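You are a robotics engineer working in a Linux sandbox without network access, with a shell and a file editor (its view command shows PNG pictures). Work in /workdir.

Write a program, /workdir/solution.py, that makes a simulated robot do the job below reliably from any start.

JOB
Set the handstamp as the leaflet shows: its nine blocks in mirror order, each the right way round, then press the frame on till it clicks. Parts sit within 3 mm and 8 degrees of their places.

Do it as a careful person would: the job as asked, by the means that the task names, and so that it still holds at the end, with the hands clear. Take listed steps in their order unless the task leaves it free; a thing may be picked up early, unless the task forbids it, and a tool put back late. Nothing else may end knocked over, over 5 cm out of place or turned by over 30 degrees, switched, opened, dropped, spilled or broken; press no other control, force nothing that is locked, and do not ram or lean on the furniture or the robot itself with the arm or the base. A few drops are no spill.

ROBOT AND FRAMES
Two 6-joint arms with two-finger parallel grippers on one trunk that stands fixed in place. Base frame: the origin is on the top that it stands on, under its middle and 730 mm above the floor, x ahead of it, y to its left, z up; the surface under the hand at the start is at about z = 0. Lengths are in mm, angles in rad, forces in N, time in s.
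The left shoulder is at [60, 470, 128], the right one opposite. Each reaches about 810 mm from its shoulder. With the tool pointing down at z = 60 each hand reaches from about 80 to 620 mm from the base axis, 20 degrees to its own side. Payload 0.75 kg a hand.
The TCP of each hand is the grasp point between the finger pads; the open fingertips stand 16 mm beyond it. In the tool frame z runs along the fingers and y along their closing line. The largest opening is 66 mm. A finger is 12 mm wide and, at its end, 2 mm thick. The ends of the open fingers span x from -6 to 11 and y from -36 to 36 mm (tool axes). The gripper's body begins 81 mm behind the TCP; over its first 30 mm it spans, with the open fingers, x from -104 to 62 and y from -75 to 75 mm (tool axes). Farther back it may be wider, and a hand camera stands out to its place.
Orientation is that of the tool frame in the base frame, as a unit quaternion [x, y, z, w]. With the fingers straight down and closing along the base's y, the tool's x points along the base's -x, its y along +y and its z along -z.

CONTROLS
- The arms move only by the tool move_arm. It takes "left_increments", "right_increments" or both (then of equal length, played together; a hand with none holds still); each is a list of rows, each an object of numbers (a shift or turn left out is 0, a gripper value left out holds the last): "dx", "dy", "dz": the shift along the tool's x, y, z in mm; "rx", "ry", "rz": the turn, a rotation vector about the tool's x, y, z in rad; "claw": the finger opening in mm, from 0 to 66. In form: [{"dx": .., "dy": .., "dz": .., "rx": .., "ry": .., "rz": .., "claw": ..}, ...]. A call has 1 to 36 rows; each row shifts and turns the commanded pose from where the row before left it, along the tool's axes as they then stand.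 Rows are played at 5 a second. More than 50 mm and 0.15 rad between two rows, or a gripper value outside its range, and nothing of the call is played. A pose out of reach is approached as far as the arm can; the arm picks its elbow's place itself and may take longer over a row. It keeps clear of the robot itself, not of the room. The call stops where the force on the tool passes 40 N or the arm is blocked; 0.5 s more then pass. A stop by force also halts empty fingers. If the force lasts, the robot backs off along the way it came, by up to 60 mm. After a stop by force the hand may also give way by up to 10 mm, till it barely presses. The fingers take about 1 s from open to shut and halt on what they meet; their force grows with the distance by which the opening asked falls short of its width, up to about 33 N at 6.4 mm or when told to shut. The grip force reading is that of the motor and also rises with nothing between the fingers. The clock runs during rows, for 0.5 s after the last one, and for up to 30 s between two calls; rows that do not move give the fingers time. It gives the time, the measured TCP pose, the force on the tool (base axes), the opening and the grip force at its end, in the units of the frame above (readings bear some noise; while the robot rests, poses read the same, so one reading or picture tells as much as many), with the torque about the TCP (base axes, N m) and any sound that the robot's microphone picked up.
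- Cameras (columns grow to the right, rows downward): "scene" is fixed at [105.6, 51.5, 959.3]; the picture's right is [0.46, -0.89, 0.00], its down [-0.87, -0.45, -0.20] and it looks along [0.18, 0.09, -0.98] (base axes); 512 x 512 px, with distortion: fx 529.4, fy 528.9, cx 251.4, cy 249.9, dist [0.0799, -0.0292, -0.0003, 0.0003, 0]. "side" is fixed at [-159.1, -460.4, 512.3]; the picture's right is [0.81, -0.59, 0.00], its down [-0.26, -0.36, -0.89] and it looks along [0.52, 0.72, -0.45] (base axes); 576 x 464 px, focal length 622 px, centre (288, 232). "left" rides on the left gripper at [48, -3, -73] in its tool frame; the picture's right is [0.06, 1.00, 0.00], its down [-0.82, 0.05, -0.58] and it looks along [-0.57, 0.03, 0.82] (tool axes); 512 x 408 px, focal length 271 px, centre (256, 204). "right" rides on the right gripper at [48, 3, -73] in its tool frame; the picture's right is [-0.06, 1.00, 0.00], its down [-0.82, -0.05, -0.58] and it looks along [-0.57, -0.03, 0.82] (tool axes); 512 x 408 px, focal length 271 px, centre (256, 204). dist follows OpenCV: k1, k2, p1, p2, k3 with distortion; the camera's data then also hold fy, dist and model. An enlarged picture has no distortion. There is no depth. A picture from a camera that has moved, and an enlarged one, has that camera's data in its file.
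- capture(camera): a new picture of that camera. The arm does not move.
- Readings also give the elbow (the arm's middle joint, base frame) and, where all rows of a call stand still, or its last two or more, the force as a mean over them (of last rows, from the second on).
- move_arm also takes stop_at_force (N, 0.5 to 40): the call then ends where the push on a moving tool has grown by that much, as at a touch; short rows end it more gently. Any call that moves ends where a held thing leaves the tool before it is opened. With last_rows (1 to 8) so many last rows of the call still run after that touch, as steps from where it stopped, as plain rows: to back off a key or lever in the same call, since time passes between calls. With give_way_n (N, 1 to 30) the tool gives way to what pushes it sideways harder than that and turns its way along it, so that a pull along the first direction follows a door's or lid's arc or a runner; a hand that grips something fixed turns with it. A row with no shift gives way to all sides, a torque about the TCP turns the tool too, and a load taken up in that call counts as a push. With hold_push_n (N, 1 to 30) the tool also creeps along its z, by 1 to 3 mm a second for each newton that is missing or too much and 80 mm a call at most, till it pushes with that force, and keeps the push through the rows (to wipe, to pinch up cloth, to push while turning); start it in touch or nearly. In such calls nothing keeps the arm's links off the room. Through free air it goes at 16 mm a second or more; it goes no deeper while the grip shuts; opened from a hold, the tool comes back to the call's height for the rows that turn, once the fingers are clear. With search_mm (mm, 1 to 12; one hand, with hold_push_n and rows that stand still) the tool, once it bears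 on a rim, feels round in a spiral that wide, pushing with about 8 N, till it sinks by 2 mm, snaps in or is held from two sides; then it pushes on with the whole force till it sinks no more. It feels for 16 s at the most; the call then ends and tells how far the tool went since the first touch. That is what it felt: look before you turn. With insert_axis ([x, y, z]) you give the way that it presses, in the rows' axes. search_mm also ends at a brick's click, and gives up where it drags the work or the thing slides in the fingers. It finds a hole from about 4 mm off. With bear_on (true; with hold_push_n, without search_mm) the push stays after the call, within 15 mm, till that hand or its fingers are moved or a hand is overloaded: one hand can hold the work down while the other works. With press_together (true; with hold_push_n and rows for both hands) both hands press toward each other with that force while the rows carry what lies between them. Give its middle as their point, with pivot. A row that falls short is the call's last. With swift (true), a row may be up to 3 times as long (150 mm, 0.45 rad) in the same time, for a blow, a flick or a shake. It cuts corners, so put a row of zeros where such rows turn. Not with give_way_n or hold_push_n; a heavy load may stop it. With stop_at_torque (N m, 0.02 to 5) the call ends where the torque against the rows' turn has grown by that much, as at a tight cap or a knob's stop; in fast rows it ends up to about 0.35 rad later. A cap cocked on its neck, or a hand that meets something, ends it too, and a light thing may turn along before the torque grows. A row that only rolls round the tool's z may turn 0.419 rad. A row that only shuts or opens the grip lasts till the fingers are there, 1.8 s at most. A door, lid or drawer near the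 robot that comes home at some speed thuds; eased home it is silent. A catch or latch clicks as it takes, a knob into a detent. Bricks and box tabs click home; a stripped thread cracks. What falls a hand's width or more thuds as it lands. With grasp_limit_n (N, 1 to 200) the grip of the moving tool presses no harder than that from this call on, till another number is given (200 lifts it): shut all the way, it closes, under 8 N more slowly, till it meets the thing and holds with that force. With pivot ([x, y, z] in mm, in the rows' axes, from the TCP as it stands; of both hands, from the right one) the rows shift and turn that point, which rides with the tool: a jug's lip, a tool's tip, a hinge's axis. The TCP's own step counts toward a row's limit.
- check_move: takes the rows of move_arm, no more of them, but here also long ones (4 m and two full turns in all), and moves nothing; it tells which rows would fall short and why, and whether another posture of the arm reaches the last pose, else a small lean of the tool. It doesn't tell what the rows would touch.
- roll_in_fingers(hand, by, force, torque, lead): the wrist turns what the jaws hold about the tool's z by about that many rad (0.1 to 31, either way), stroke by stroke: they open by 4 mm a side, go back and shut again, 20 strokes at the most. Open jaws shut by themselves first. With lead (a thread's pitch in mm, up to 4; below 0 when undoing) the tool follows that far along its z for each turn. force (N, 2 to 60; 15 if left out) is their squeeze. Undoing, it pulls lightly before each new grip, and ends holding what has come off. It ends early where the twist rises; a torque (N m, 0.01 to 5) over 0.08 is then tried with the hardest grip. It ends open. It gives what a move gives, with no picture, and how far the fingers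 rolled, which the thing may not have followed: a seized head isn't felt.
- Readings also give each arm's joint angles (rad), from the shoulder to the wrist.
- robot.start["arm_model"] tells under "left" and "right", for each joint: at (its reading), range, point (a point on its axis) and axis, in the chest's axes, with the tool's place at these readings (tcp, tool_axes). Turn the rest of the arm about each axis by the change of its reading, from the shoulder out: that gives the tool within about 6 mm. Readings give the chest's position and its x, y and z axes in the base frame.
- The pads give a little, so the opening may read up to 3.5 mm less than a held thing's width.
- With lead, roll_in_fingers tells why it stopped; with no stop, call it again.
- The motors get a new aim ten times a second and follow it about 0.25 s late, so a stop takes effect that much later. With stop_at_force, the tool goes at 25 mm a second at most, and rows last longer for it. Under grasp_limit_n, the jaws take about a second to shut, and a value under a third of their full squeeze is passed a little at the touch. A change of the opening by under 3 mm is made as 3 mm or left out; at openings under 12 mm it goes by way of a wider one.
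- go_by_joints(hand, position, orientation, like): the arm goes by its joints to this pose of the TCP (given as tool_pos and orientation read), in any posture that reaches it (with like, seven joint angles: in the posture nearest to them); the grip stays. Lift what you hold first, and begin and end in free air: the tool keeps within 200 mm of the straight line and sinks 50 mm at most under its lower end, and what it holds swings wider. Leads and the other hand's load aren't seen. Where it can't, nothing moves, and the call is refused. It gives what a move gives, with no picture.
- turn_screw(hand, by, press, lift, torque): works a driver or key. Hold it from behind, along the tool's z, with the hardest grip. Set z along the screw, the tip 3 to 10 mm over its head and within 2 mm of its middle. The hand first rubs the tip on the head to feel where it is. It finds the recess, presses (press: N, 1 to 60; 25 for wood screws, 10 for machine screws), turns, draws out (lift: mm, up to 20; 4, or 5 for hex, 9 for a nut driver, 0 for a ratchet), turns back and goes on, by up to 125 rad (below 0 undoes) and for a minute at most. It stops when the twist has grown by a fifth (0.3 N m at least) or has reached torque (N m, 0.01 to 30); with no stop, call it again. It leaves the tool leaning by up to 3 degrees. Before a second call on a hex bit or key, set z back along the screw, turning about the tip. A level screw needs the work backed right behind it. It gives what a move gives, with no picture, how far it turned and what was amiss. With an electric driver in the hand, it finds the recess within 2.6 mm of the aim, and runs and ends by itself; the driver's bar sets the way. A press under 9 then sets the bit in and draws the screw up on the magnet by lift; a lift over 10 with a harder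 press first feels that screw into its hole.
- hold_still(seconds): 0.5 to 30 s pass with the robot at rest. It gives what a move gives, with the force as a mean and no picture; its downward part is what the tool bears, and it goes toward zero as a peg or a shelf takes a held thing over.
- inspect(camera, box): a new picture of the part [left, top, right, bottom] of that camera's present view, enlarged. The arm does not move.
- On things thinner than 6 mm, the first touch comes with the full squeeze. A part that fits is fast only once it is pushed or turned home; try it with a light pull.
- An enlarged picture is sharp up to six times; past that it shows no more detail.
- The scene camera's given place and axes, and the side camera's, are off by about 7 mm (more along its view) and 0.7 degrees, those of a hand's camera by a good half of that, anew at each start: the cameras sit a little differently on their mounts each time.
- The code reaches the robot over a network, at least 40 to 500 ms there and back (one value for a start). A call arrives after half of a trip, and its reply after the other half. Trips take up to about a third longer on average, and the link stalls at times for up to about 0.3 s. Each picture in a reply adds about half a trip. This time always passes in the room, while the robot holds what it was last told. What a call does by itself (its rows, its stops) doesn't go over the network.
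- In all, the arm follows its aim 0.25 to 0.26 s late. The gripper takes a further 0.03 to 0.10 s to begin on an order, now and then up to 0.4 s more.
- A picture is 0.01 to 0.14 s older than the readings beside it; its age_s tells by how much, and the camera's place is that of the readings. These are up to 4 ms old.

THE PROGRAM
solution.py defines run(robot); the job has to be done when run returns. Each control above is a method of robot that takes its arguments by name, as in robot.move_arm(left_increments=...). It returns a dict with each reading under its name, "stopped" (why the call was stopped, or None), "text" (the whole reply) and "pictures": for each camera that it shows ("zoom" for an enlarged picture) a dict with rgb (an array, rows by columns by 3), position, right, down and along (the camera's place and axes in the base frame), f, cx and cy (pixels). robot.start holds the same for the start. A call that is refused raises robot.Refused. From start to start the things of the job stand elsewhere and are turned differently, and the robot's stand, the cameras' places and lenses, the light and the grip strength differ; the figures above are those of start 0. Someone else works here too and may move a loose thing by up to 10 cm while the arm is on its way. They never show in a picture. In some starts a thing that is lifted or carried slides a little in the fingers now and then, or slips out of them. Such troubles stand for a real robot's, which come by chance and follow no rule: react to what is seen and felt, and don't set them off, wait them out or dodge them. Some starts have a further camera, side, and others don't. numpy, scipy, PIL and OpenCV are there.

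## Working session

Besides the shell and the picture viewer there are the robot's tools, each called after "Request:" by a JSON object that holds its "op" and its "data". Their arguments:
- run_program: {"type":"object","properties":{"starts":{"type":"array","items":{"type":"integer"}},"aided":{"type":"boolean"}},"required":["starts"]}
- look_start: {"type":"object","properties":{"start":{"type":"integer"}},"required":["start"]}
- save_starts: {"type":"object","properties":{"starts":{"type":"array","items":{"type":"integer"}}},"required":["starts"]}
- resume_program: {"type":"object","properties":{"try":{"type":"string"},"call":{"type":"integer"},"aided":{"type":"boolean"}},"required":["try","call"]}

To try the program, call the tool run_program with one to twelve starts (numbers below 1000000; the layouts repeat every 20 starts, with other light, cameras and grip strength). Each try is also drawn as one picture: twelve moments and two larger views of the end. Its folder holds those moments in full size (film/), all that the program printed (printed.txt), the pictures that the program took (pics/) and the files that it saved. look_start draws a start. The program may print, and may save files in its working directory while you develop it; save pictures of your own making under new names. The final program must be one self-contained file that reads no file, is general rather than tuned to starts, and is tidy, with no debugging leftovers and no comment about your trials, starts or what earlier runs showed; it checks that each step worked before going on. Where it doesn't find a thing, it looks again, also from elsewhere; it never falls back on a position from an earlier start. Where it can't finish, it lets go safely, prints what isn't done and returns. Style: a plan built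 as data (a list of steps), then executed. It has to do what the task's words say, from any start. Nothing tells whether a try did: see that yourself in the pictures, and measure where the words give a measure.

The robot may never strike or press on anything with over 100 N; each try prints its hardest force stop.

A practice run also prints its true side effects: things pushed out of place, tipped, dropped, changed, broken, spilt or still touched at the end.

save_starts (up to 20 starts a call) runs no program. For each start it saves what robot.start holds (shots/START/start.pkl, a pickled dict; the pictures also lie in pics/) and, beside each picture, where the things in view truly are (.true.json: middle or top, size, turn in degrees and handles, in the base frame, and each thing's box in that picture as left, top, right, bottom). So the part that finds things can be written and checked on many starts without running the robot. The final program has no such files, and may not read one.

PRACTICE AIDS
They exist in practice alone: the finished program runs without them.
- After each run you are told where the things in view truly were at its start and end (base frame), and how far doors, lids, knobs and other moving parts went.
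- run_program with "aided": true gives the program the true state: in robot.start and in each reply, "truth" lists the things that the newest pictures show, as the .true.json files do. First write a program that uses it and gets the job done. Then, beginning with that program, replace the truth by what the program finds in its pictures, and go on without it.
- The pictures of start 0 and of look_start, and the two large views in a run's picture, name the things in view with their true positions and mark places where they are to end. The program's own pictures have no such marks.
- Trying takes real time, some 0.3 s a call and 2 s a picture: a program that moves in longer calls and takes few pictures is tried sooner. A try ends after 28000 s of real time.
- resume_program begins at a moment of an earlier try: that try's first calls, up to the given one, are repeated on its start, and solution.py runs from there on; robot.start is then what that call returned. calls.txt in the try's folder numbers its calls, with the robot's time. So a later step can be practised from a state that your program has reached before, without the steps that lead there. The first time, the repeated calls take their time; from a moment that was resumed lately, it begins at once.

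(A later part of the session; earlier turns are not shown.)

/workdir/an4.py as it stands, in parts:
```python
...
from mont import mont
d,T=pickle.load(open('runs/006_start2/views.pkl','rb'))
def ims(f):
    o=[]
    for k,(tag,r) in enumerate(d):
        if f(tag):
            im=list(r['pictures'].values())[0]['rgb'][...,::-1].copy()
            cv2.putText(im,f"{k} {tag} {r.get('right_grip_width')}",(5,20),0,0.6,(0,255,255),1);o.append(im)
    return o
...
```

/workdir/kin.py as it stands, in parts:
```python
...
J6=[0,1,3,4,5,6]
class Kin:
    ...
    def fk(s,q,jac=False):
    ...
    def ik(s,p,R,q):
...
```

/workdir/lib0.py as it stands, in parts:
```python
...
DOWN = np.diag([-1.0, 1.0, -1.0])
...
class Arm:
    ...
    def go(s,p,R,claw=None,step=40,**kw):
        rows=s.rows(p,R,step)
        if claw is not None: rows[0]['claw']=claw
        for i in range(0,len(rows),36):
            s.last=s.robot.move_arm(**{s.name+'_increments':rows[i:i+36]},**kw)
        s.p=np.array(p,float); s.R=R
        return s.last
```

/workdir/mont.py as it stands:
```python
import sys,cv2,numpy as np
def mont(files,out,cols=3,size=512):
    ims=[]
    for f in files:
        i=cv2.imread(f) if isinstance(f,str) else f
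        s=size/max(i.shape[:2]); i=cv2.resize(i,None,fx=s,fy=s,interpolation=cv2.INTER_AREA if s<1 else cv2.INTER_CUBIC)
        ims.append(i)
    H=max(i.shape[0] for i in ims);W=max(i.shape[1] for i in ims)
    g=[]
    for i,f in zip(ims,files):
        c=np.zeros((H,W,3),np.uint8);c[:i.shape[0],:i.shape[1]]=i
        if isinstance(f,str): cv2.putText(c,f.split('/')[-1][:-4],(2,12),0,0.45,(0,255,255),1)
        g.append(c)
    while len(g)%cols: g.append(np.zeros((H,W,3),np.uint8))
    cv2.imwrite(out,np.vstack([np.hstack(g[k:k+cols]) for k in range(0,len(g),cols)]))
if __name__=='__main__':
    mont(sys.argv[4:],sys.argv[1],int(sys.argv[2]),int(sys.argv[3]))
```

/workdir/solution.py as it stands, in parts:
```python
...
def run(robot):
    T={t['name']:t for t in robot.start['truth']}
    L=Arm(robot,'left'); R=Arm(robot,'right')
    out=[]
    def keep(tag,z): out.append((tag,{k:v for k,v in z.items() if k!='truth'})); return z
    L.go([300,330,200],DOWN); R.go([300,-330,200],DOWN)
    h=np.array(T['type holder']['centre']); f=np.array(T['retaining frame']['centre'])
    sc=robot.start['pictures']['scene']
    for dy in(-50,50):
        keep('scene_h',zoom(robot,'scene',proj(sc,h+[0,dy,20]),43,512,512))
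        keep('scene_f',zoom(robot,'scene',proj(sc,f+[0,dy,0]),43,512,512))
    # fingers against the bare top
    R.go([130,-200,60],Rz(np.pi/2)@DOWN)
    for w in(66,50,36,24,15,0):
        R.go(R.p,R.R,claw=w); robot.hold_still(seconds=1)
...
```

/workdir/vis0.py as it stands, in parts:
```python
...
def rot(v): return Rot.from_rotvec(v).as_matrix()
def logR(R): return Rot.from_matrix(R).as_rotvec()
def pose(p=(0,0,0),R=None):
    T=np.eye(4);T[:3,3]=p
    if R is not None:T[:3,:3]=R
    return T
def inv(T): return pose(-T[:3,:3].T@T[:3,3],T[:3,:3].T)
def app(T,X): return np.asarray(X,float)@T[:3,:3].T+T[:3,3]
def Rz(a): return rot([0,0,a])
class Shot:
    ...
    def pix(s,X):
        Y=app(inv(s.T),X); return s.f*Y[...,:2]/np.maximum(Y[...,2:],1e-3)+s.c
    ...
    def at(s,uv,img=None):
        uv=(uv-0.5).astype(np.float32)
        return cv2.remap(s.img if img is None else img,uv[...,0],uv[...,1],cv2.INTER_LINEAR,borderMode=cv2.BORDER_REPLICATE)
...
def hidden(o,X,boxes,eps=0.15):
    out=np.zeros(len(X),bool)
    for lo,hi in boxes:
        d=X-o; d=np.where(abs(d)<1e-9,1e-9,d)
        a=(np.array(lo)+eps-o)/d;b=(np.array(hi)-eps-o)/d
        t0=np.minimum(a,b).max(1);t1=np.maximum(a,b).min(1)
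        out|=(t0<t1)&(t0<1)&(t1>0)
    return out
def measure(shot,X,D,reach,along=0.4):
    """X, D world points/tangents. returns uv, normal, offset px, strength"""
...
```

View /workdir/v/a.png

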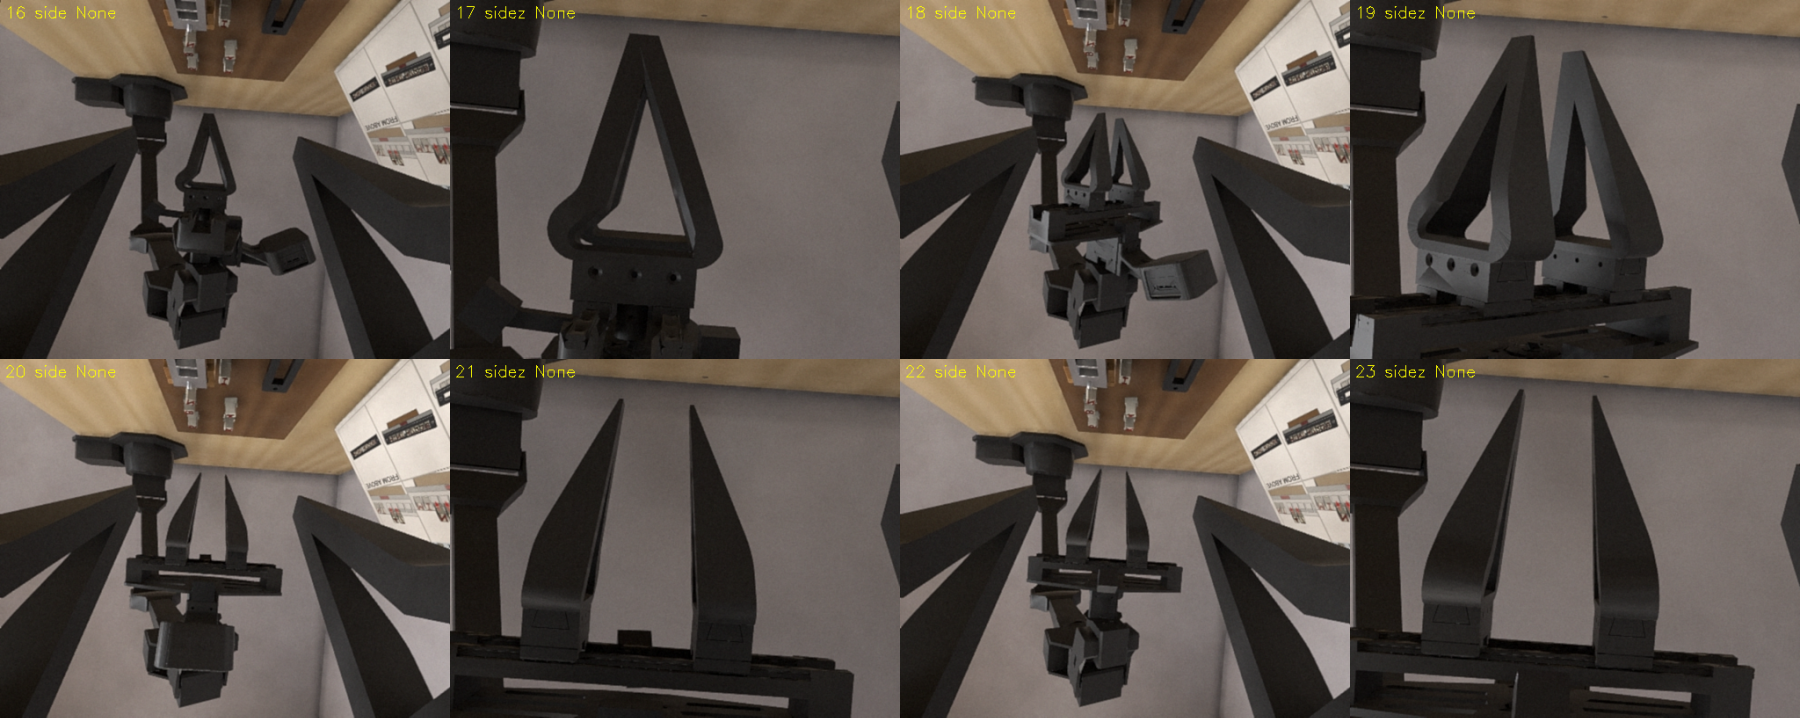

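View /workdir/v/b.png

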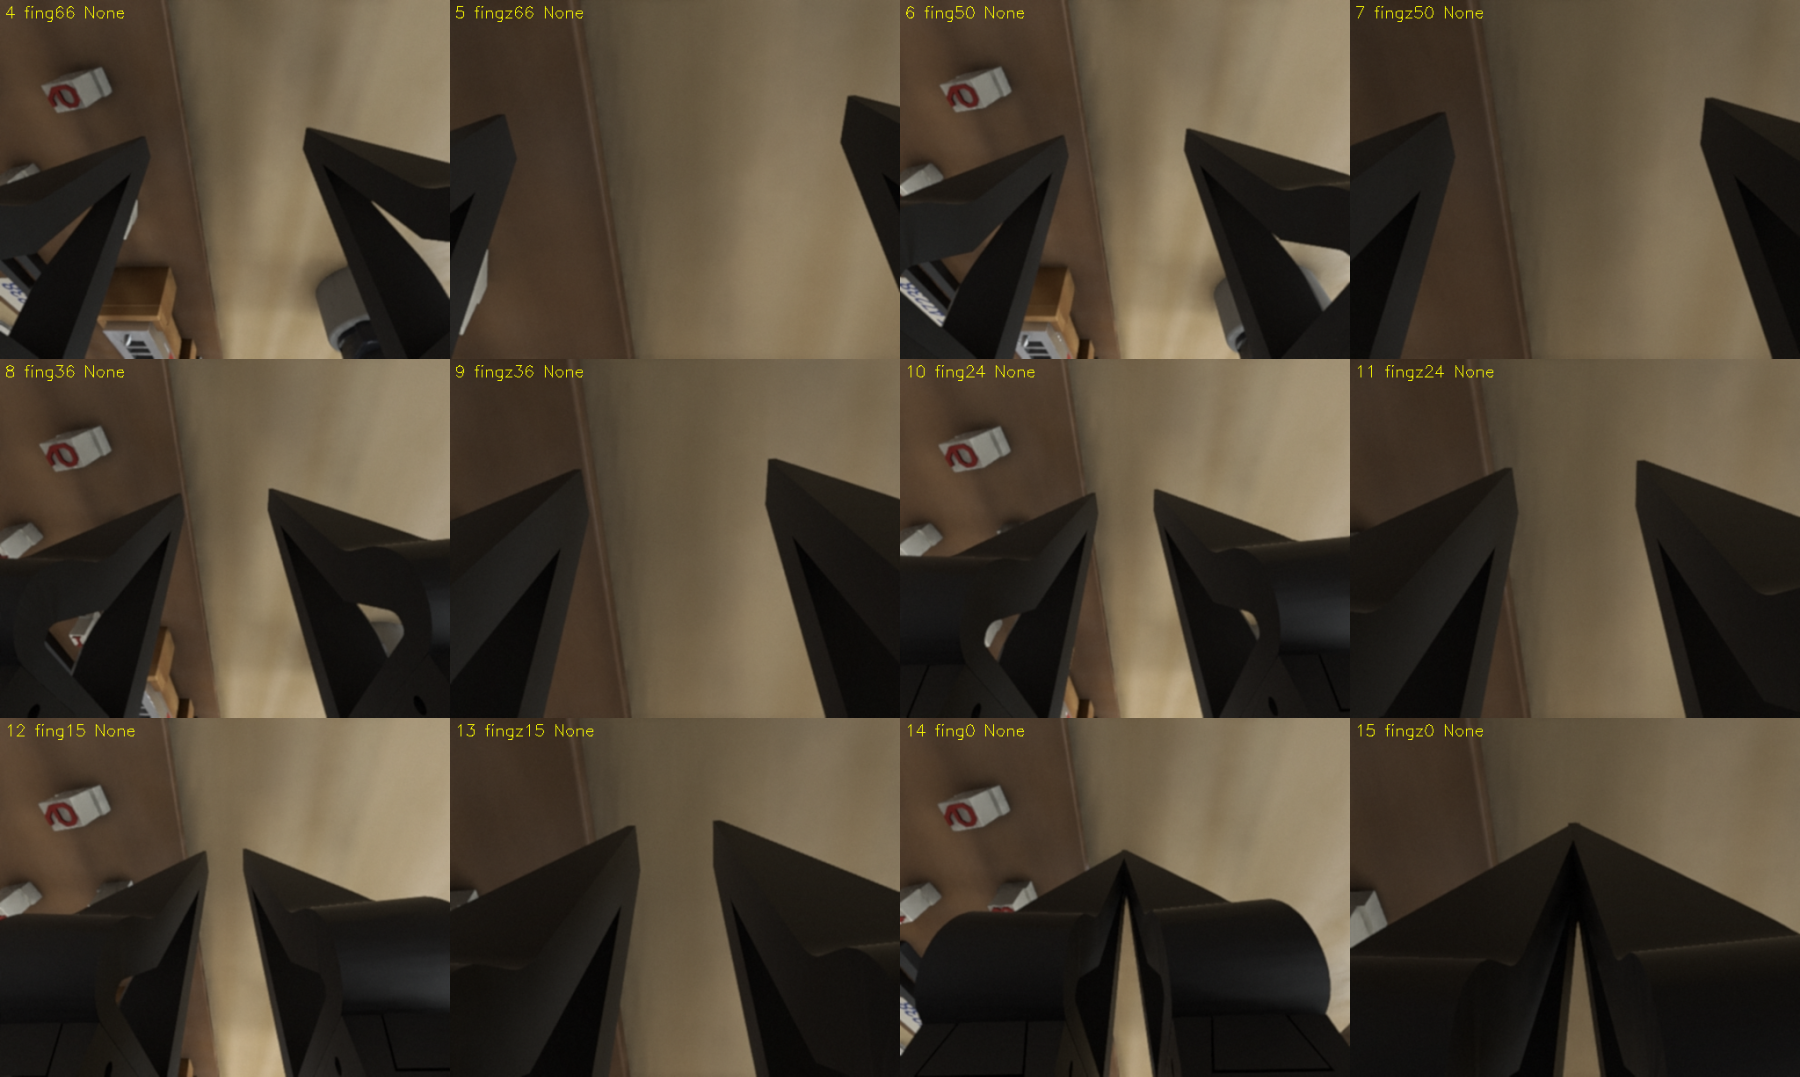

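View /workdir/v/c.png

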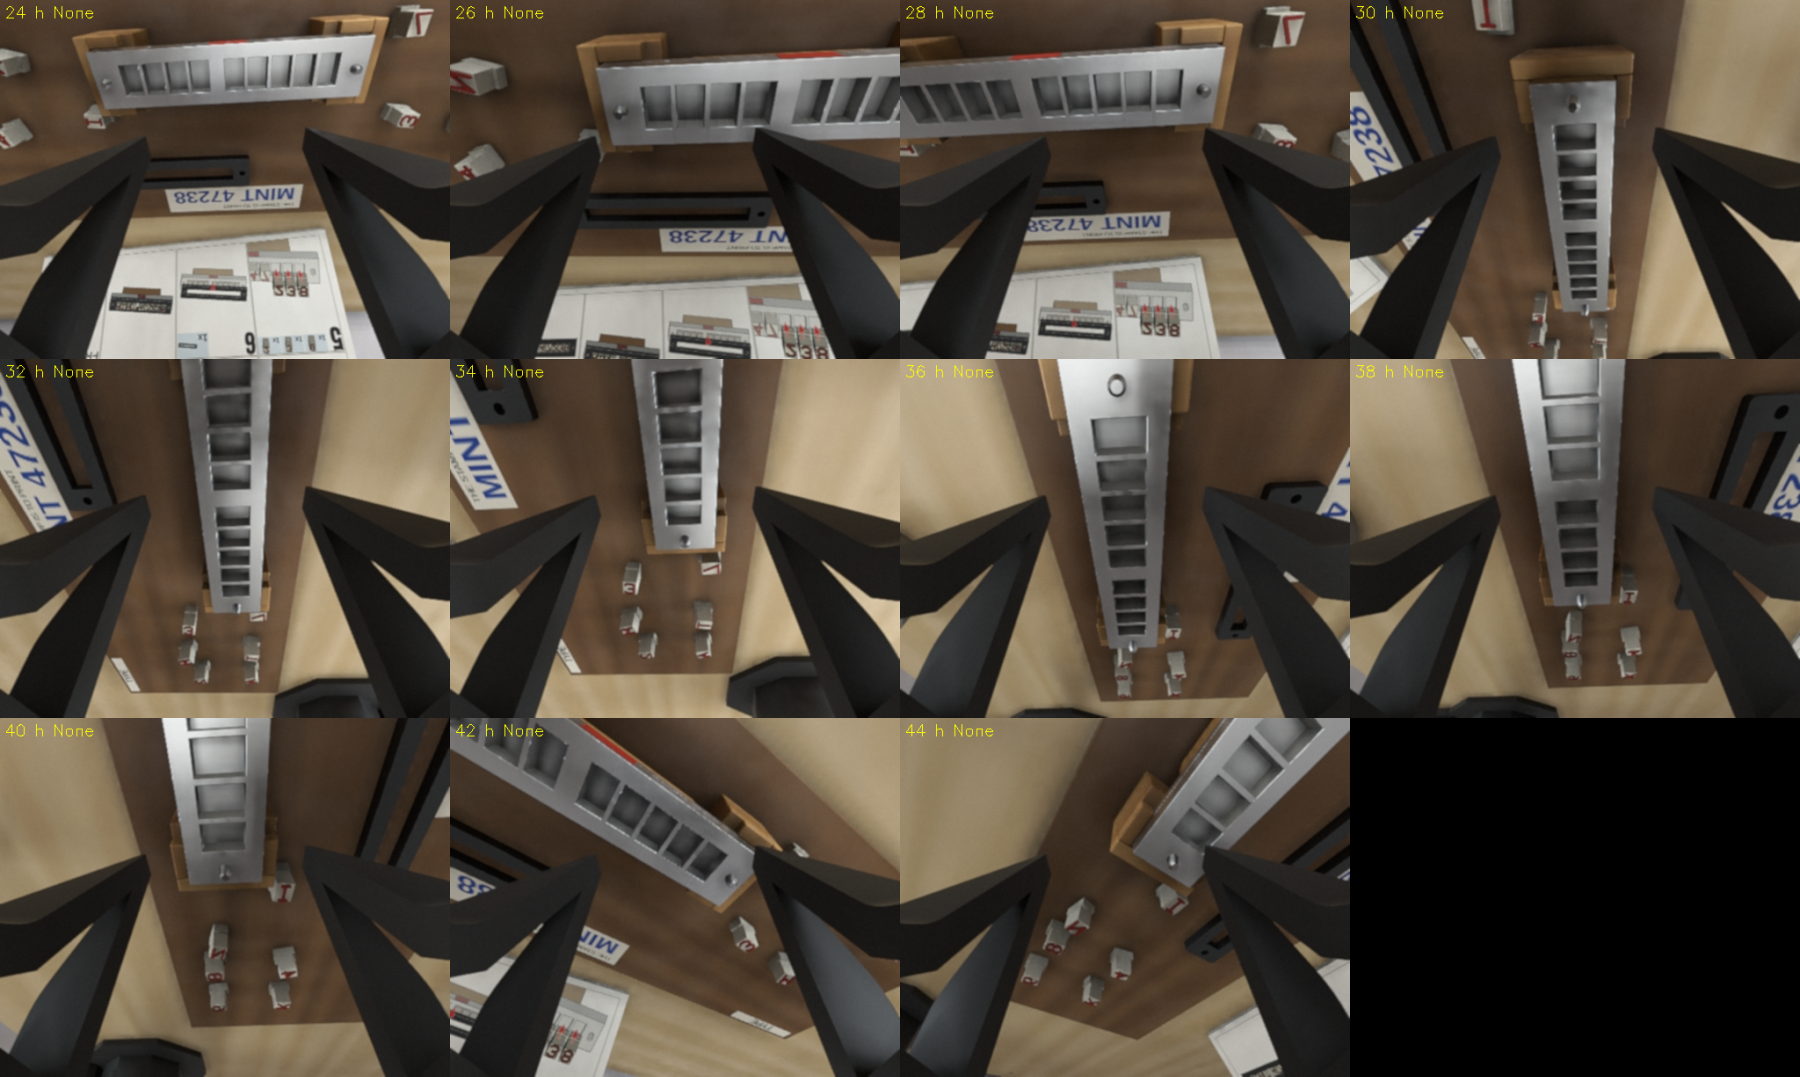

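```bash
cd /workdir; cat > fitholder.py <<'EOF'
import pickle
from vis0 import *
from scipy.optimize import least_squares
from scipy.sparse import lil_matrix
from mont import mont
np.set_printoptions(precision=3,suppress=True,linewidth=200)
d,TT=pickle.load(open('runs/006_start2/views.pkl','rb'))
def edges(g):
    hx,hy,sx,sy,x0,p,gap=g
    X=[];D=[];K=[]
    def rect(cx,a,b,kind):
        c=np.array([(a,b,0),(-a,b,0),(-a,-b,0),(a,-b,0)])+[cx,0,0]
        for i in range(4):
            n=[(60,12),(6,10)][kind][i%2];u=((np.arange(n)+1)/(n+1))[:,None]
            X.append(c[i]*(1-u)+c[(i+1)%4]*u);t=c[(i+1)%4]-c[i];D.append(np.tile(t/np.linalg.norm(t),(n,1)));K.extend([kind*4+i]*n)
    rect(0,hx,hy,0)
    for k in range(9): rect(x0+p*k+gap*(k>4),sx,sy,1)
    return np.vstack(X),np.vstack(D),np.array(K)
def mv(T,x): return T@pose(x[:3],rot(x[3:]))
g=np.array([89,18,6.6,10,-63.75,15,7.5])
def meas(g,s,T,reach):
    X,D,K=edges(g)
    uv,n,off,w=measure(s,app(T,X),D@T[:3,:3].T,reach,0.7)
    ok=(w>0.02)&(s.at(uv[None],s.dark)[0]==0)
    return np.flatnonzero(ok),(uv+n*off[:,None])[ok],n[ok]
def fit(s,T,reaches):
    for reach in reaches:
        idx,q,n=meas(g,s,T,reach);X=edges(g)[0][idx]
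        x=least_squares(lambda x:np.r_[((s.pix(app(mv(T,x),X))-q)*n).sum(1),x[3:]*30],np.zeros(6),loss='cauchy',f_scale=reach/4).x
        T=mv(T,x)
    return T
def sh(r):
    s=Shot(list(r['pictures'].values())[0]);s.dark=cv2.dilate(cv2.erode((s.img.max(2)<42).astype(np.uint8),np.ones((9,9))),np.ones((17,17)));return s
T0=pose([*TT['type holder']['centre'][:2],60],Rz(-np.pi/2))
S=[];P=[];ims=[]
for k,(tag,r) in enumerate(d):
    if tag!='h':continue
    s=sh(r);X,D,K=edges(g)
    gr=cv2.GaussianBlur(np.log(s.img[...,2]+15),(0,0),1.5);gx=cv2.Sobel(gr,5,1,0);gy=cv2.Sobel(gr,5,0,1)
    m=np.sqrt(gx**2+gy**2)+0.3;gx*=(1-s.dark)/m;gy*=(1-s.dark)/m
    best=[]
    for dz in(-9,-6,-3,0,3,6,9):
      for yaw in np.radians([-2,0,2]):
        T=pose(T0[:3,3]+[0,0,dz],Rz(yaw)@T0[:3,:3]);W=app(T,X);t=s.pix(W+D@T[:3,:3].T)-s.pix(W);t/=np.linalg.norm(t,axis=1)[:,None]
        sft=np.array([(a,b,0) for a in np.arange(-16,17,1) for b in np.arange(-16,17,1)])
        uv=s.pix(W[None]+sft[:,None]);ins=((uv>0)&(uv<s.size)).all(2)
        sc=(abs(s.at(uv,gx)*t[:,1]-s.at(uv,gy)*t[:,0])*ins).sum(1);best.append((sc.max(),pose(sft[sc.argmax()])@T))
    T=fit(s,max(best,key=lambda b:b[0])[1],(5,4,3,2,2))
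    print(k,T[:3,3]-T0[:3,3],np.degrees(logR(T[:3,:3]@T0[:3,:3].T)))
    S.append(s);P.append(T)
    z=sh(d[k+1][1]);S.append(z);P.append(fit(z,T,(4,3,3)))
for reach in(4,3,2,2):
    M=[meas(g,s,T,reach) for s,T in zip(S,P)]
    free=[0,2,3,4,5,6];nf=len(free)
    def res(x):
        gg=g.copy();gg[free]+=x[:nf];X=edges(gg)[0]
        return np.concatenate([((s.pix(app(mv(T,x[nf+6*i:nf+6+6*i]),X[m[0]]))-m[1])*m[2]).sum(1) for i,(s,T,m) in enumerate(zip(S,P,M))])
    sp=lil_matrix((sum(len(m[0]) for m in M),nf+6*len(S)));k=0
    for i,m in enumerate(M): sp[k:k+len(m[0]),:nf]=1;sp[k:k+len(m[0]),nf+6*i:nf+6+6*i]=1;k+=len(m[0])
    o=least_squares(res,np.zeros(nf+6*len(S)),loss='soft_l1',f_scale=0.3,jac_sparsity=sp,x_scale='jac',max_nfev=60)
    g[free]+=o.x[:nf];P=[mv(T,o.x[nf+6*i:nf+6+6*i]) for i,T in enumerate(P)]
    print(g,np.median(abs(o.fun)))
rect=[]
for s,T in zip(S,P):
    xs,ys=np.meshgrid(np.arange(-110,110,1/8)+1/16,-np.arange(-30,30,1/8)-1/16)
    uv=s.pix(app(T,np.stack([xs,ys,0*xs],-1)))
    im=(s.at(uv)*((uv>0)&(uv<s.size)).all(2)[...,None])[...,::-1].astype(np.uint8).copy()
    for x in edges(g)[0]: cv2.circle(im,(int((x[0]+110)*8),int((30-x[1])*8)),1,(0,255,0),-1)
    rect.append(im)
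cv2.imwrite('v/a.png',np.vstack([rect[i] for i in (3,5,13)]))
pickle.dump((g,P),open('holderfit.pkl','wb'))
EOF
python3 fitholder.py
```

```text
24 [-2.303  1.273  0.142] [ 0.469 -3.784 -0.4  ]
26 [-0.679  0.016  0.487] [ 1.482 -0.969 -0.546]
28 [-1.096  1.625 -0.544] [-0.085 -1.159 -0.345]
30 [-0.819 -1.519  2.083] [ 0.085  6.069 -0.733]
32 [-1.322 -0.148  0.134] [-0.27   1.465 -0.663]
34 [-0.991  1.658 -1.922] [0.215 1.34  0.239]
36 [-1.372  1.063 -0.555] [ 0.994  1.374 -0.428]
38 [-1.118 -0.082  0.5  ] [ 0.907  1.29  -0.678]
40 [-0.197 -0.836  2.745] [ 2.394 -0.05  -0.69 ]
42 [-1.754  1.788 -0.067] [-1.196 -0.7   -1.05 ]
44 [-0.044 -1.299  0.375] [ 1.383 -1.799 -0.607]
[ 88.453  18.      6.429   9.708 -64.013  15.01    7.503] 0.41734389864114435
[ 88.452  18.      6.417   9.657 -64.129  15.033   7.515] 0.38997111699230846
[ 88.363  18.      6.411   9.645 -64.049  15.032   7.498] 0.3803264128568896
[ 88.322  18.      6.407   9.636 -64.01   15.03    7.487] 0.3743008011849992
```

View /workdir/v/a.png

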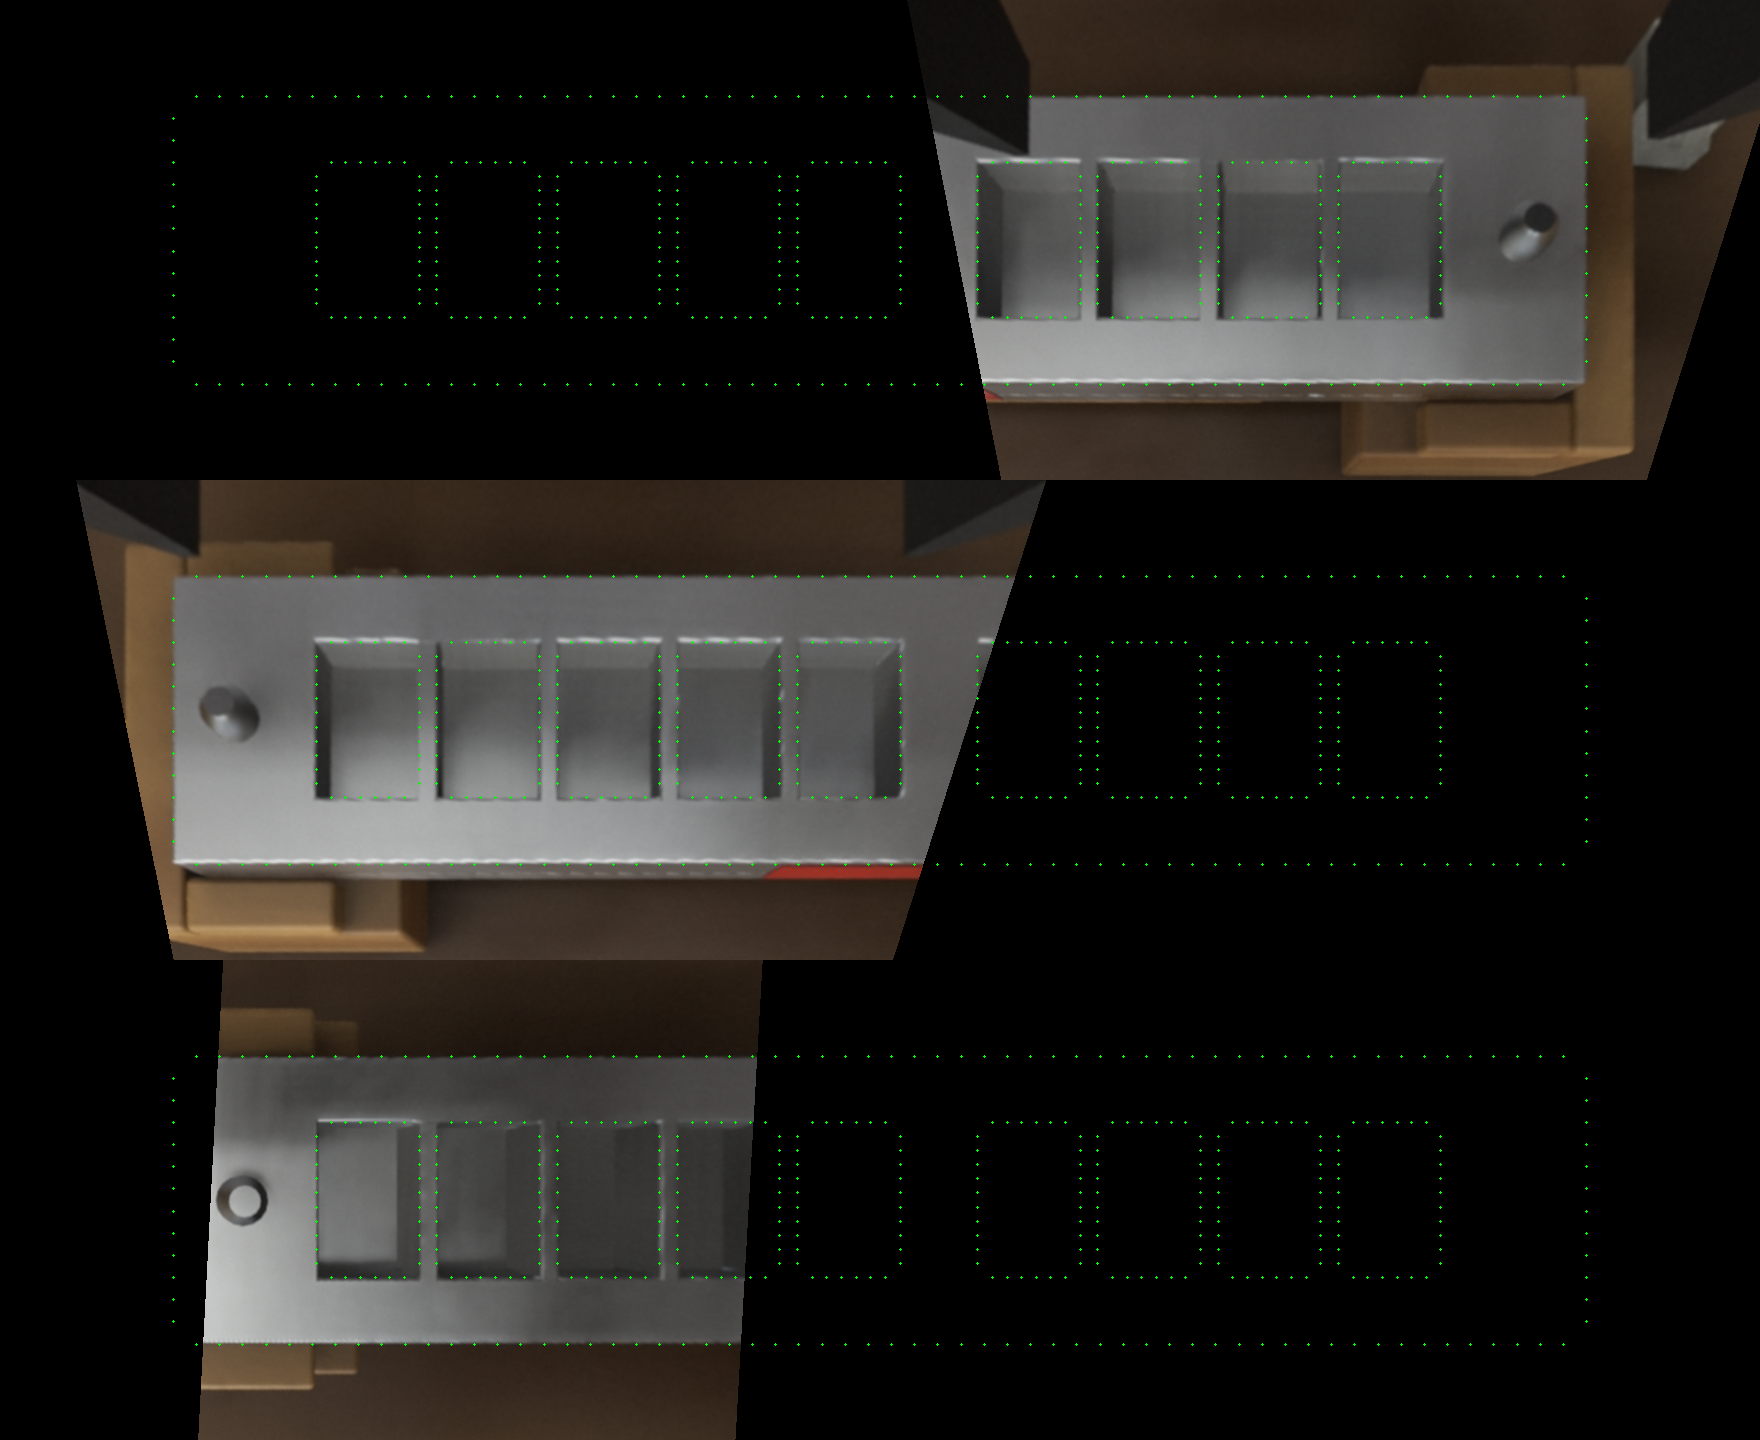

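```bash
cd /workdir; cat > fitframe.py <<'EOF'
import pickle
from vis0 import *
from scipy.optimize import least_squares
from scipy.sparse import lil_matrix
from mont import mont
np.set_printoptions(precision=3,suppress=True,linewidth=200)
d,TT=pickle.load(open('runs/006_start2/views.pkl','rb'))
def edges(g):
    hx,hy,wx,wy,px,pr,h=g
    X=[];D=[];N=[]
    def rect(a,b,sg,ns,tr):
        c=np.array([(a,b,0),(-a,b,0),(-a,-b,0),(a,-b,0)]);nr=np.array([(0,1,0),(-1,0,0),(0,-1,0),(1,0,0)])
        for i in range(4):
            n=ns[i%2];u=np.linspace(tr[i%2],1-tr[i%2],n)[:,None]
            X.append(c[i]*(1-u)+c[(i+1)%4]*u);t=c[(i+1)%4]-c[i];D.append(np.tile(t/np.linalg.norm(t),(n,1)));N.append(np.tile(nr[i]*sg,(n,1)))
    rect(hx,hy,1,(60,14),(.03,.12));rect(wx,wy,-1,(50,10),(.03,.15))
    a=np.arange(16)*np.pi/8;c=np.c_[np.cos(a),np.sin(a),0*a]
    for sx in(-1,1):X.append(c*pr+[sx*px,0,0]);D.append(np.c_[-c[:,1],c[:,0],0*a]);N.append(-c)
    X=np.vstack(X);D=np.vstack(D);N=np.vstack(N)
    return np.vstack([X,X-[0,0,h]]),np.vstack([D,D]),np.vstack([N,N])
def vis(g,s,T):
    X,D,N=edges(g);o=app(inv(T),s.T[:3,3]);f=((o-X)*N).sum(1)>0;n=len(X)//2
    top=np.arange(len(X))<n
    bx=[((-g[0],g[3],-g[6]),(g[0],g[1],0)),((-g[0],-g[1],-g[6]),(g[0],-g[3],0)),((g[2],-g[1],-g[6]),(g[0],g[1],0)),((-g[0],-g[1],-g[6]),(-g[2],g[1],0))]
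    return (top&~f)|(top&f&(abs(abs(X[:,0])-g[4])<4))|(~top&f&~hidden(o,X,bx,0.05))
def mv(T,x): return T@pose(x[:3],rot(x[3:]))
g=np.array([88.75,18,71,8,81,3.2,9])
def meas(g,s,T,reach):
    X,D,K=edges(g)
    uv,n,off,w=measure(s,app(T,X),D@T[:3,:3].T,reach,0.5)
    ok=(w>0.03)&(s.at(uv[None],s.dark)[0]==0)&vis(g,s,T)
    return np.flatnonzero(ok),(uv+n*off[:,None])[ok],n[ok]
def fit(s,T,reaches):
    for reach in reaches:
        idx,q,n=meas(g,s,T,reach);X=edges(g)[0][idx]
        x=least_squares(lambda x:np.r_[((s.pix(app(mv(T,x),X))-q)*n).sum(1),x[3:]*200],np.zeros(6),loss='cauchy',f_scale=reach/4).x
        T=mv(T,x)
    return T
base=Shot(d[4][1]['pictures']['right']);fm=(base.img.max(2)<45).astype(np.uint8);fm=cv2.dilate(cv2.erode(fm,np.ones((5,5))),np.ones((13,13)))
def sh(r):
    s=Shot(list(r['pictures'].values())[0])
    u,v=np.meshgrid(np.arange(s.size[0])+.5,np.arange(s.size[1])+.5)
    s.dark=base.at((np.stack([u,v],-1)-s.c)/s.f*base.f+base.c,fm);return s
T0=pose([*TT['retaining frame']['centre'][:2],19],Rz(np.radians(TT['retaining frame']['yaw'])))
S=[];P=[];ims=[]
for k,(tag,r) in enumerate(d):
    if tag!='f':continue
    s=sh(r);X,D,K=edges(g);v=vis(g,s,T0);X=X[v];D=D[v]
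    gr=cv2.GaussianBlur(np.log(s.img[...,0]+15),(0,0),1.5);gx=cv2.Sobel(gr,5,1,0);gy=cv2.Sobel(gr,5,0,1)
    m=np.sqrt(gx**2+gy**2)+0.3;gx*=(1-s.dark)/m;gy*=(1-s.dark)/m
    best=[]
    for dz in(-3,0,3):
      for yaw in np.radians([-1,0,1]):
        T=pose(T0[:3,3]+[0,0,dz],rot([0.005,0.02,0])@Rz(yaw)@T0[:3,:3]);W=app(T,X);t=s.pix(W+D@T[:3,:3].T)-s.pix(W);t/=np.linalg.norm(t,axis=1)[:,None]
        sft=np.array([(a,b,0) for a in np.arange(-6,7,.5) for b in np.arange(-6,7,.5)])
        uv=s.pix(W[None]+sft[:,None]);ins=((uv>0)&(uv<s.size)).all(2)
        sc=(abs(s.at(uv,gx)*t[:,1]-s.at(uv,gy)*t[:,0])*ins).sum(1);best.append((sc.max(),pose(sft[sc.argmax()])@T))
    T=fit(s,max(best,key=lambda b:b[0])[1],(5,4,3,2,2))
    print(k,T[:3,3]-T0[:3,3],np.degrees(logR(T[:3,:3]@T0[:3,:3].T)))
    S.append(s);P.append(T)
    z=sh(d[k+1][1]);S.append(z);P.append(fit(z,T,(4,3,3)))
for reach in(5,4,3,2):
    M=[meas(g,s,T,reach) for s,T in zip(S,P)]
    free=[0,2,3,4,5,6];nf=len(free)
    def res(x):
        gg=g.copy();gg[free]+=x[:nf];X=edges(gg)[0]
        return np.concatenate([((s.pix(app(mv(T,x[nf+6*i:nf+6+6*i]),X[m[0]]))-m[1])*m[2]).sum(1) for i,(s,T,m) in enumerate(zip(S,P,M))])
    sp=lil_matrix((sum(len(m[0]) for m in M),nf+6*len(S)));k=0
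    for i,m in enumerate(M): sp[k:k+len(m[0]),:nf]=1;sp[k:k+len(m[0]),nf+6*i:nf+6+6*i]=1;k+=len(m[0])
    o=least_squares(res,np.zeros(nf+6*len(S)),loss='soft_l1',f_scale=0.3,jac_sparsity=sp,x_scale='jac',max_nfev=60)
    g[free]+=o.x[:nf];P=[mv(T,o.x[nf+6*i:nf+6+6*i]) for i,T in enumerate(P)]
    print(g,np.median(abs(o.fun)))
for s,T in zip(S,P):
    im=np.clip(s.img*1.6,0,255).astype(np.uint8)[...,::-1].copy();X=edges(g)[0]
    for u in s.pix(app(T,X[vis(g,s,T)])): cv2.circle(im,tuple(((u-.5)*16).astype(int)),14,(0,255,0),-1,cv2.LINE_AA,4)
    ims.append(im);print(np.degrees(logR(T[:3,:3]@T0[:3,:3].T)),end='')
mont([ims[i] for i in(0,3,5,8,11,15)],'v/a.png',3,512)
EOF
python3 fitframe.py
```

```text
46 [-0.567 -3.193 -4.436] [ 0.693 -2.348 -1.27 ]
48 [-0.417 -3.052 -4.407] [ 0.65  -2.258 -1.261]
50 [-3.344 -1.636 -8.545] [ 0.42   5.295 -0.915]
52 [-1.117 -1.014 -2.199] [ 1.44   0.848 -0.828]
54 [-0.874 -0.109 -1.348] [ 1.999 -0.676 -0.832]
56 [-0.34   1.241 -3.167] [-0.032  0.95  -1.186]
58 [-1.754 -0.664 -2.663] [ 1.195  3.208 -1.133]
60 [-6. -6. -3.] [ 0.276  1.148 -1.   ]
[88.617 18.    71.199  7.974 80.71   3.025  7.989] 0.21390224815465128
[88.282 18.    70.911  7.945 80.392  3.03   7.785] 0.19320415114101042
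[88.197 18.    70.85   7.963 80.347  3.023  7.788] 0.18670789368964946
[88.353 18.    70.994  8.014 80.514  3.016  7.875] 0.16980626514221087
[ 0.829  0.01  -1.156][ 0.686 -2.348 -1.245][ 0.971  0.16  -1.058][ 0.65  -2.258 -1.261][ 1.675  7.85  -1.4  ][-0.281 -1.661 -0.774][ 1.056  1.473 -0.958]Traceback (most recent call last):
  File "/workdir/fitframe.py", line 75, in <module>
    for u in s.pix(app(T,X[vis(g,s,T)])): cv2.circle(im,tuple(((u-.5)*16).astype(int)),14,(0,255,0),-1,cv2.LINE_AA,4)
                                          ~~~~~~~~~~^^^^^^^^^^^^^^^^^^^^^^^^^^^^^^^^^^^^^^^^^^^^^^^^^^^^^^^^^^^^^^^^^
cv2.error: OpenCV(4.12.0) :-1: error: (-5:Bad argument) in function 'circle'
> Overload resolution failed:
>  - Can't parse 'center'. Sequence item with index 0 has a wrong type
>  - Can't parse 'center'. Sequence item with index 0 has a wrong type
```

View /workdir/v/a.png

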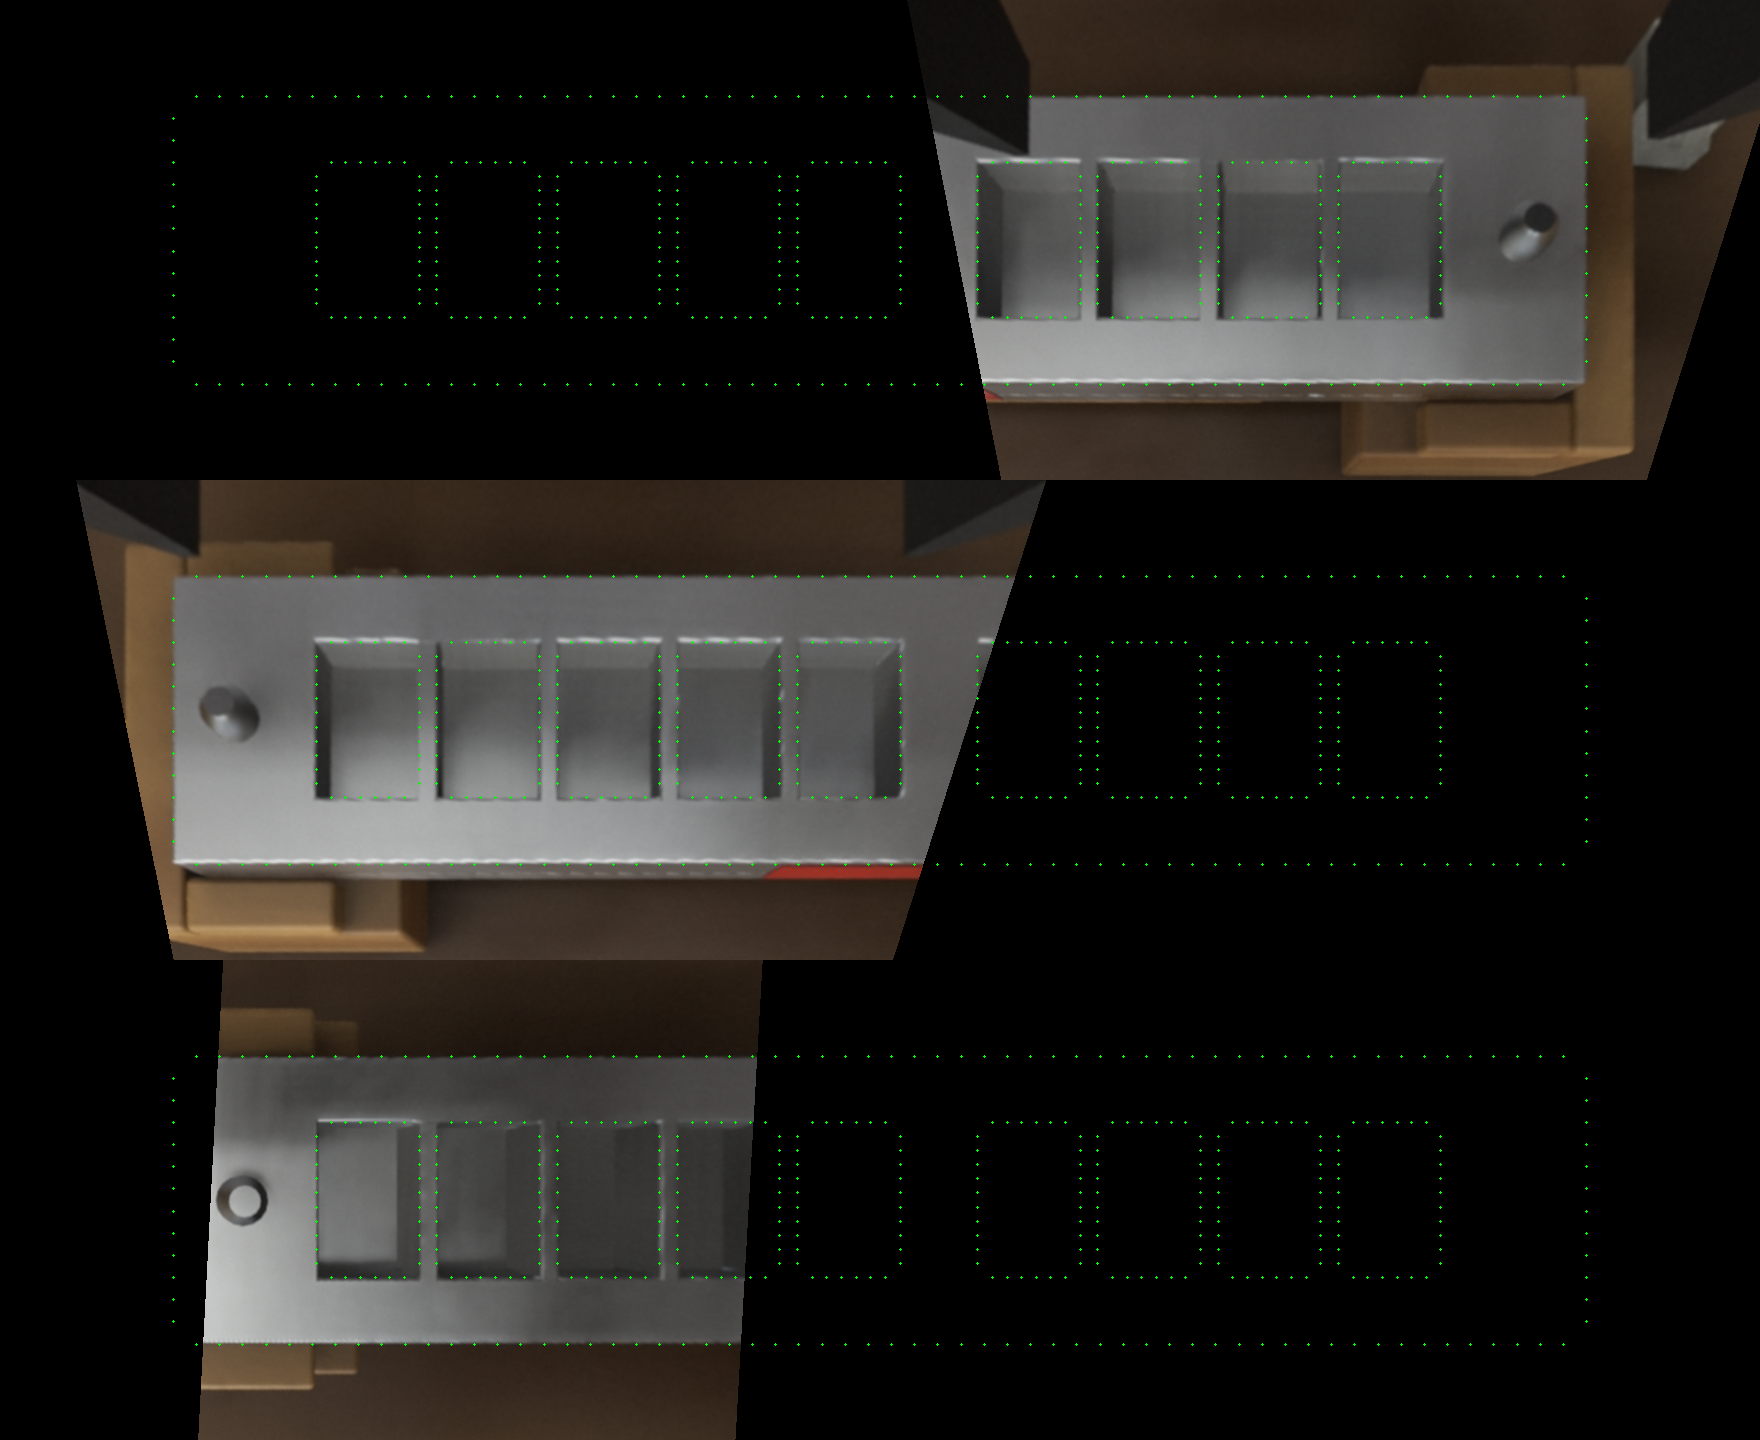

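```bash
cd /workdir; cat lib0.py kin.py > solution.py; cat >> solution.py <<'EOF'
def run(robot):
    log=[]
    A=Arm(robot,'right'); L=Arm(robot,'left')
    L.go([300,330,250],DOWN)
    K=Kin(robot.start['arm_model']['right'],np.array(robot.start['chest position']))
    def q_of(r): return np.array(r['right_joint angles'])[J6]
    def path(cs):
        rows=[]
        for c in cs:
            p,R=K.fk(c); rows+=A.rows(p,R); A.p=p;A.R=R
        A.last=robot.move_arm(right_increments=rows)
    def rec(tag,c,**kw):
        r={k:v for k,v in A.last.items() if k not in('pictures','truth')}
        log.append((tag,c.copy(),r,kw))
    half=np.array([4,18,10,7,7,5])*1e-3
    for p0 in([270,-100,120.],[220,60,120.]):
        R0=Rz(np.pi/2)@DOWN
        A.last=robot.go_by_joints(hand='right',position=list(map(float,p0)),orientation=Rot.from_matrix(R0).as_quat().tolist())
        A.p=np.array(p0,float);A.R=R0
        c0=K.ik(A.p,R0,q_of(A.last)); rec('sync',c0)
        A.last=robot.hold_still(seconds=30);A.last=robot.hold_still(seconds=30); rec('rest',c0)
        for j in range(6):
            for amp in(0.6,0.9,1.2,1.5,1.8,2.2,3.0):
                for sg in(1,-1):
                    d=np.zeros(6);d[j]=sg*amp*half[j]
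                    path([c0+d]*3+[c0]); rec('pulse',c0,j=j,d=d[j])
            A.last=robot.hold_still(seconds=30); rec('rest',c0)
    pickle.dump((log,robot.start['arm_model'],robot.start['chest position']),open('log.pkl','wb'))
EOF
```

```text
(no output)
```

Request:
{"op": "run_program", "data": {"starts": [3]}}

```text
start 3: the program ran to its end; ended at 770 s after 187 calls; force stops 0; side effects: none; picture: runs/007_start3/film.png
truly, at the start (base frame, mm): letter m block middle [299.0, 168.0, 23.0], turned -3.0 degrees; letter i block middle [270.0, -160.0, 23.0], turned -178.0 degrees; letter n block middle [209.0, -184.0, 23.0], turned 138.0 degrees; letter t block middle [221.0, 188.0, 23.0], turned -104.0 degrees; figure four block middle [270.0, -215.0, 23.0], turned -79.0 degrees; figure seven block middle [205.0, 140.0, 23.0], turned -84.0 degrees; figure two block middle [280.0, 266.0, 23.0], turned -67.0 degrees; figure three block middle [302.0, 70.0, 23.0], turned -51.0 degrees; figure eight block middle [228.0, -240.0, 23.0], turned -133.0 degrees; retaining frame middle [344.0, -84.0, 15.0], turned -101.0 degrees; letter k block middle [270.0, -270.0, 23.0], turned -96.0 degrees; type holder middle [220.0, -10.0, 40.0], turned -90.0 degrees; type board middle [280.0, -10.0, 27.0], turned -90.0 degrees; handstamp leaflet middle [560.0, 5.0, 133.0], turned -87.0 degrees; figure six block middle [205.0, -270.0, 23.0], turned -83.0 degrees; letter a block middle [205.0, 250.0, 23.0], turned -76.0 degrees
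truly, at the end (base frame, mm): letter m block middle [299.0, 168.0, 23.0], turned -3.0 degrees; letter i block middle [270.0, -160.0, 23.0], turned -178.0 degrees; letter n block middle [209.0, -184.0, 23.0], turned 138.0 degrees; letter t block middle [221.0, 188.0, 23.0], turned -104.0 degrees; figure four block middle [270.0, -215.0, 23.0], turned -79.0 degrees; figure seven block middle [205.0, 140.0, 23.0], turned -84.0 degrees; figure two block middle [280.0, 266.0, 23.0], turned -67.0 degrees; figure three block middle [302.0, 70.0, 23.0], turned -51.0 degrees; figure eight block middle [228.0, -240.0, 23.0], turned -133.0 degrees; retaining frame middle [344.0, -84.0, 15.0], turned -101.0 degrees; type holder middle [220.0, -10.0, 40.0], turned -90.0 degrees; type board middle [280.0, -10.0, 27.0], turned -90.0 degrees; letter a block middle [205.0, 250.0, 23.0], turned -76.0 degrees; handstamp leaflet middle [560.0, 5.0, 133.0], turned -87.0 degrees; figure six block middle [205.0, -270.0, 23.0], turned -83.0 degrees; letter k block middle [270.0, -270.0, 23.0], turned -96.0 degrees
```

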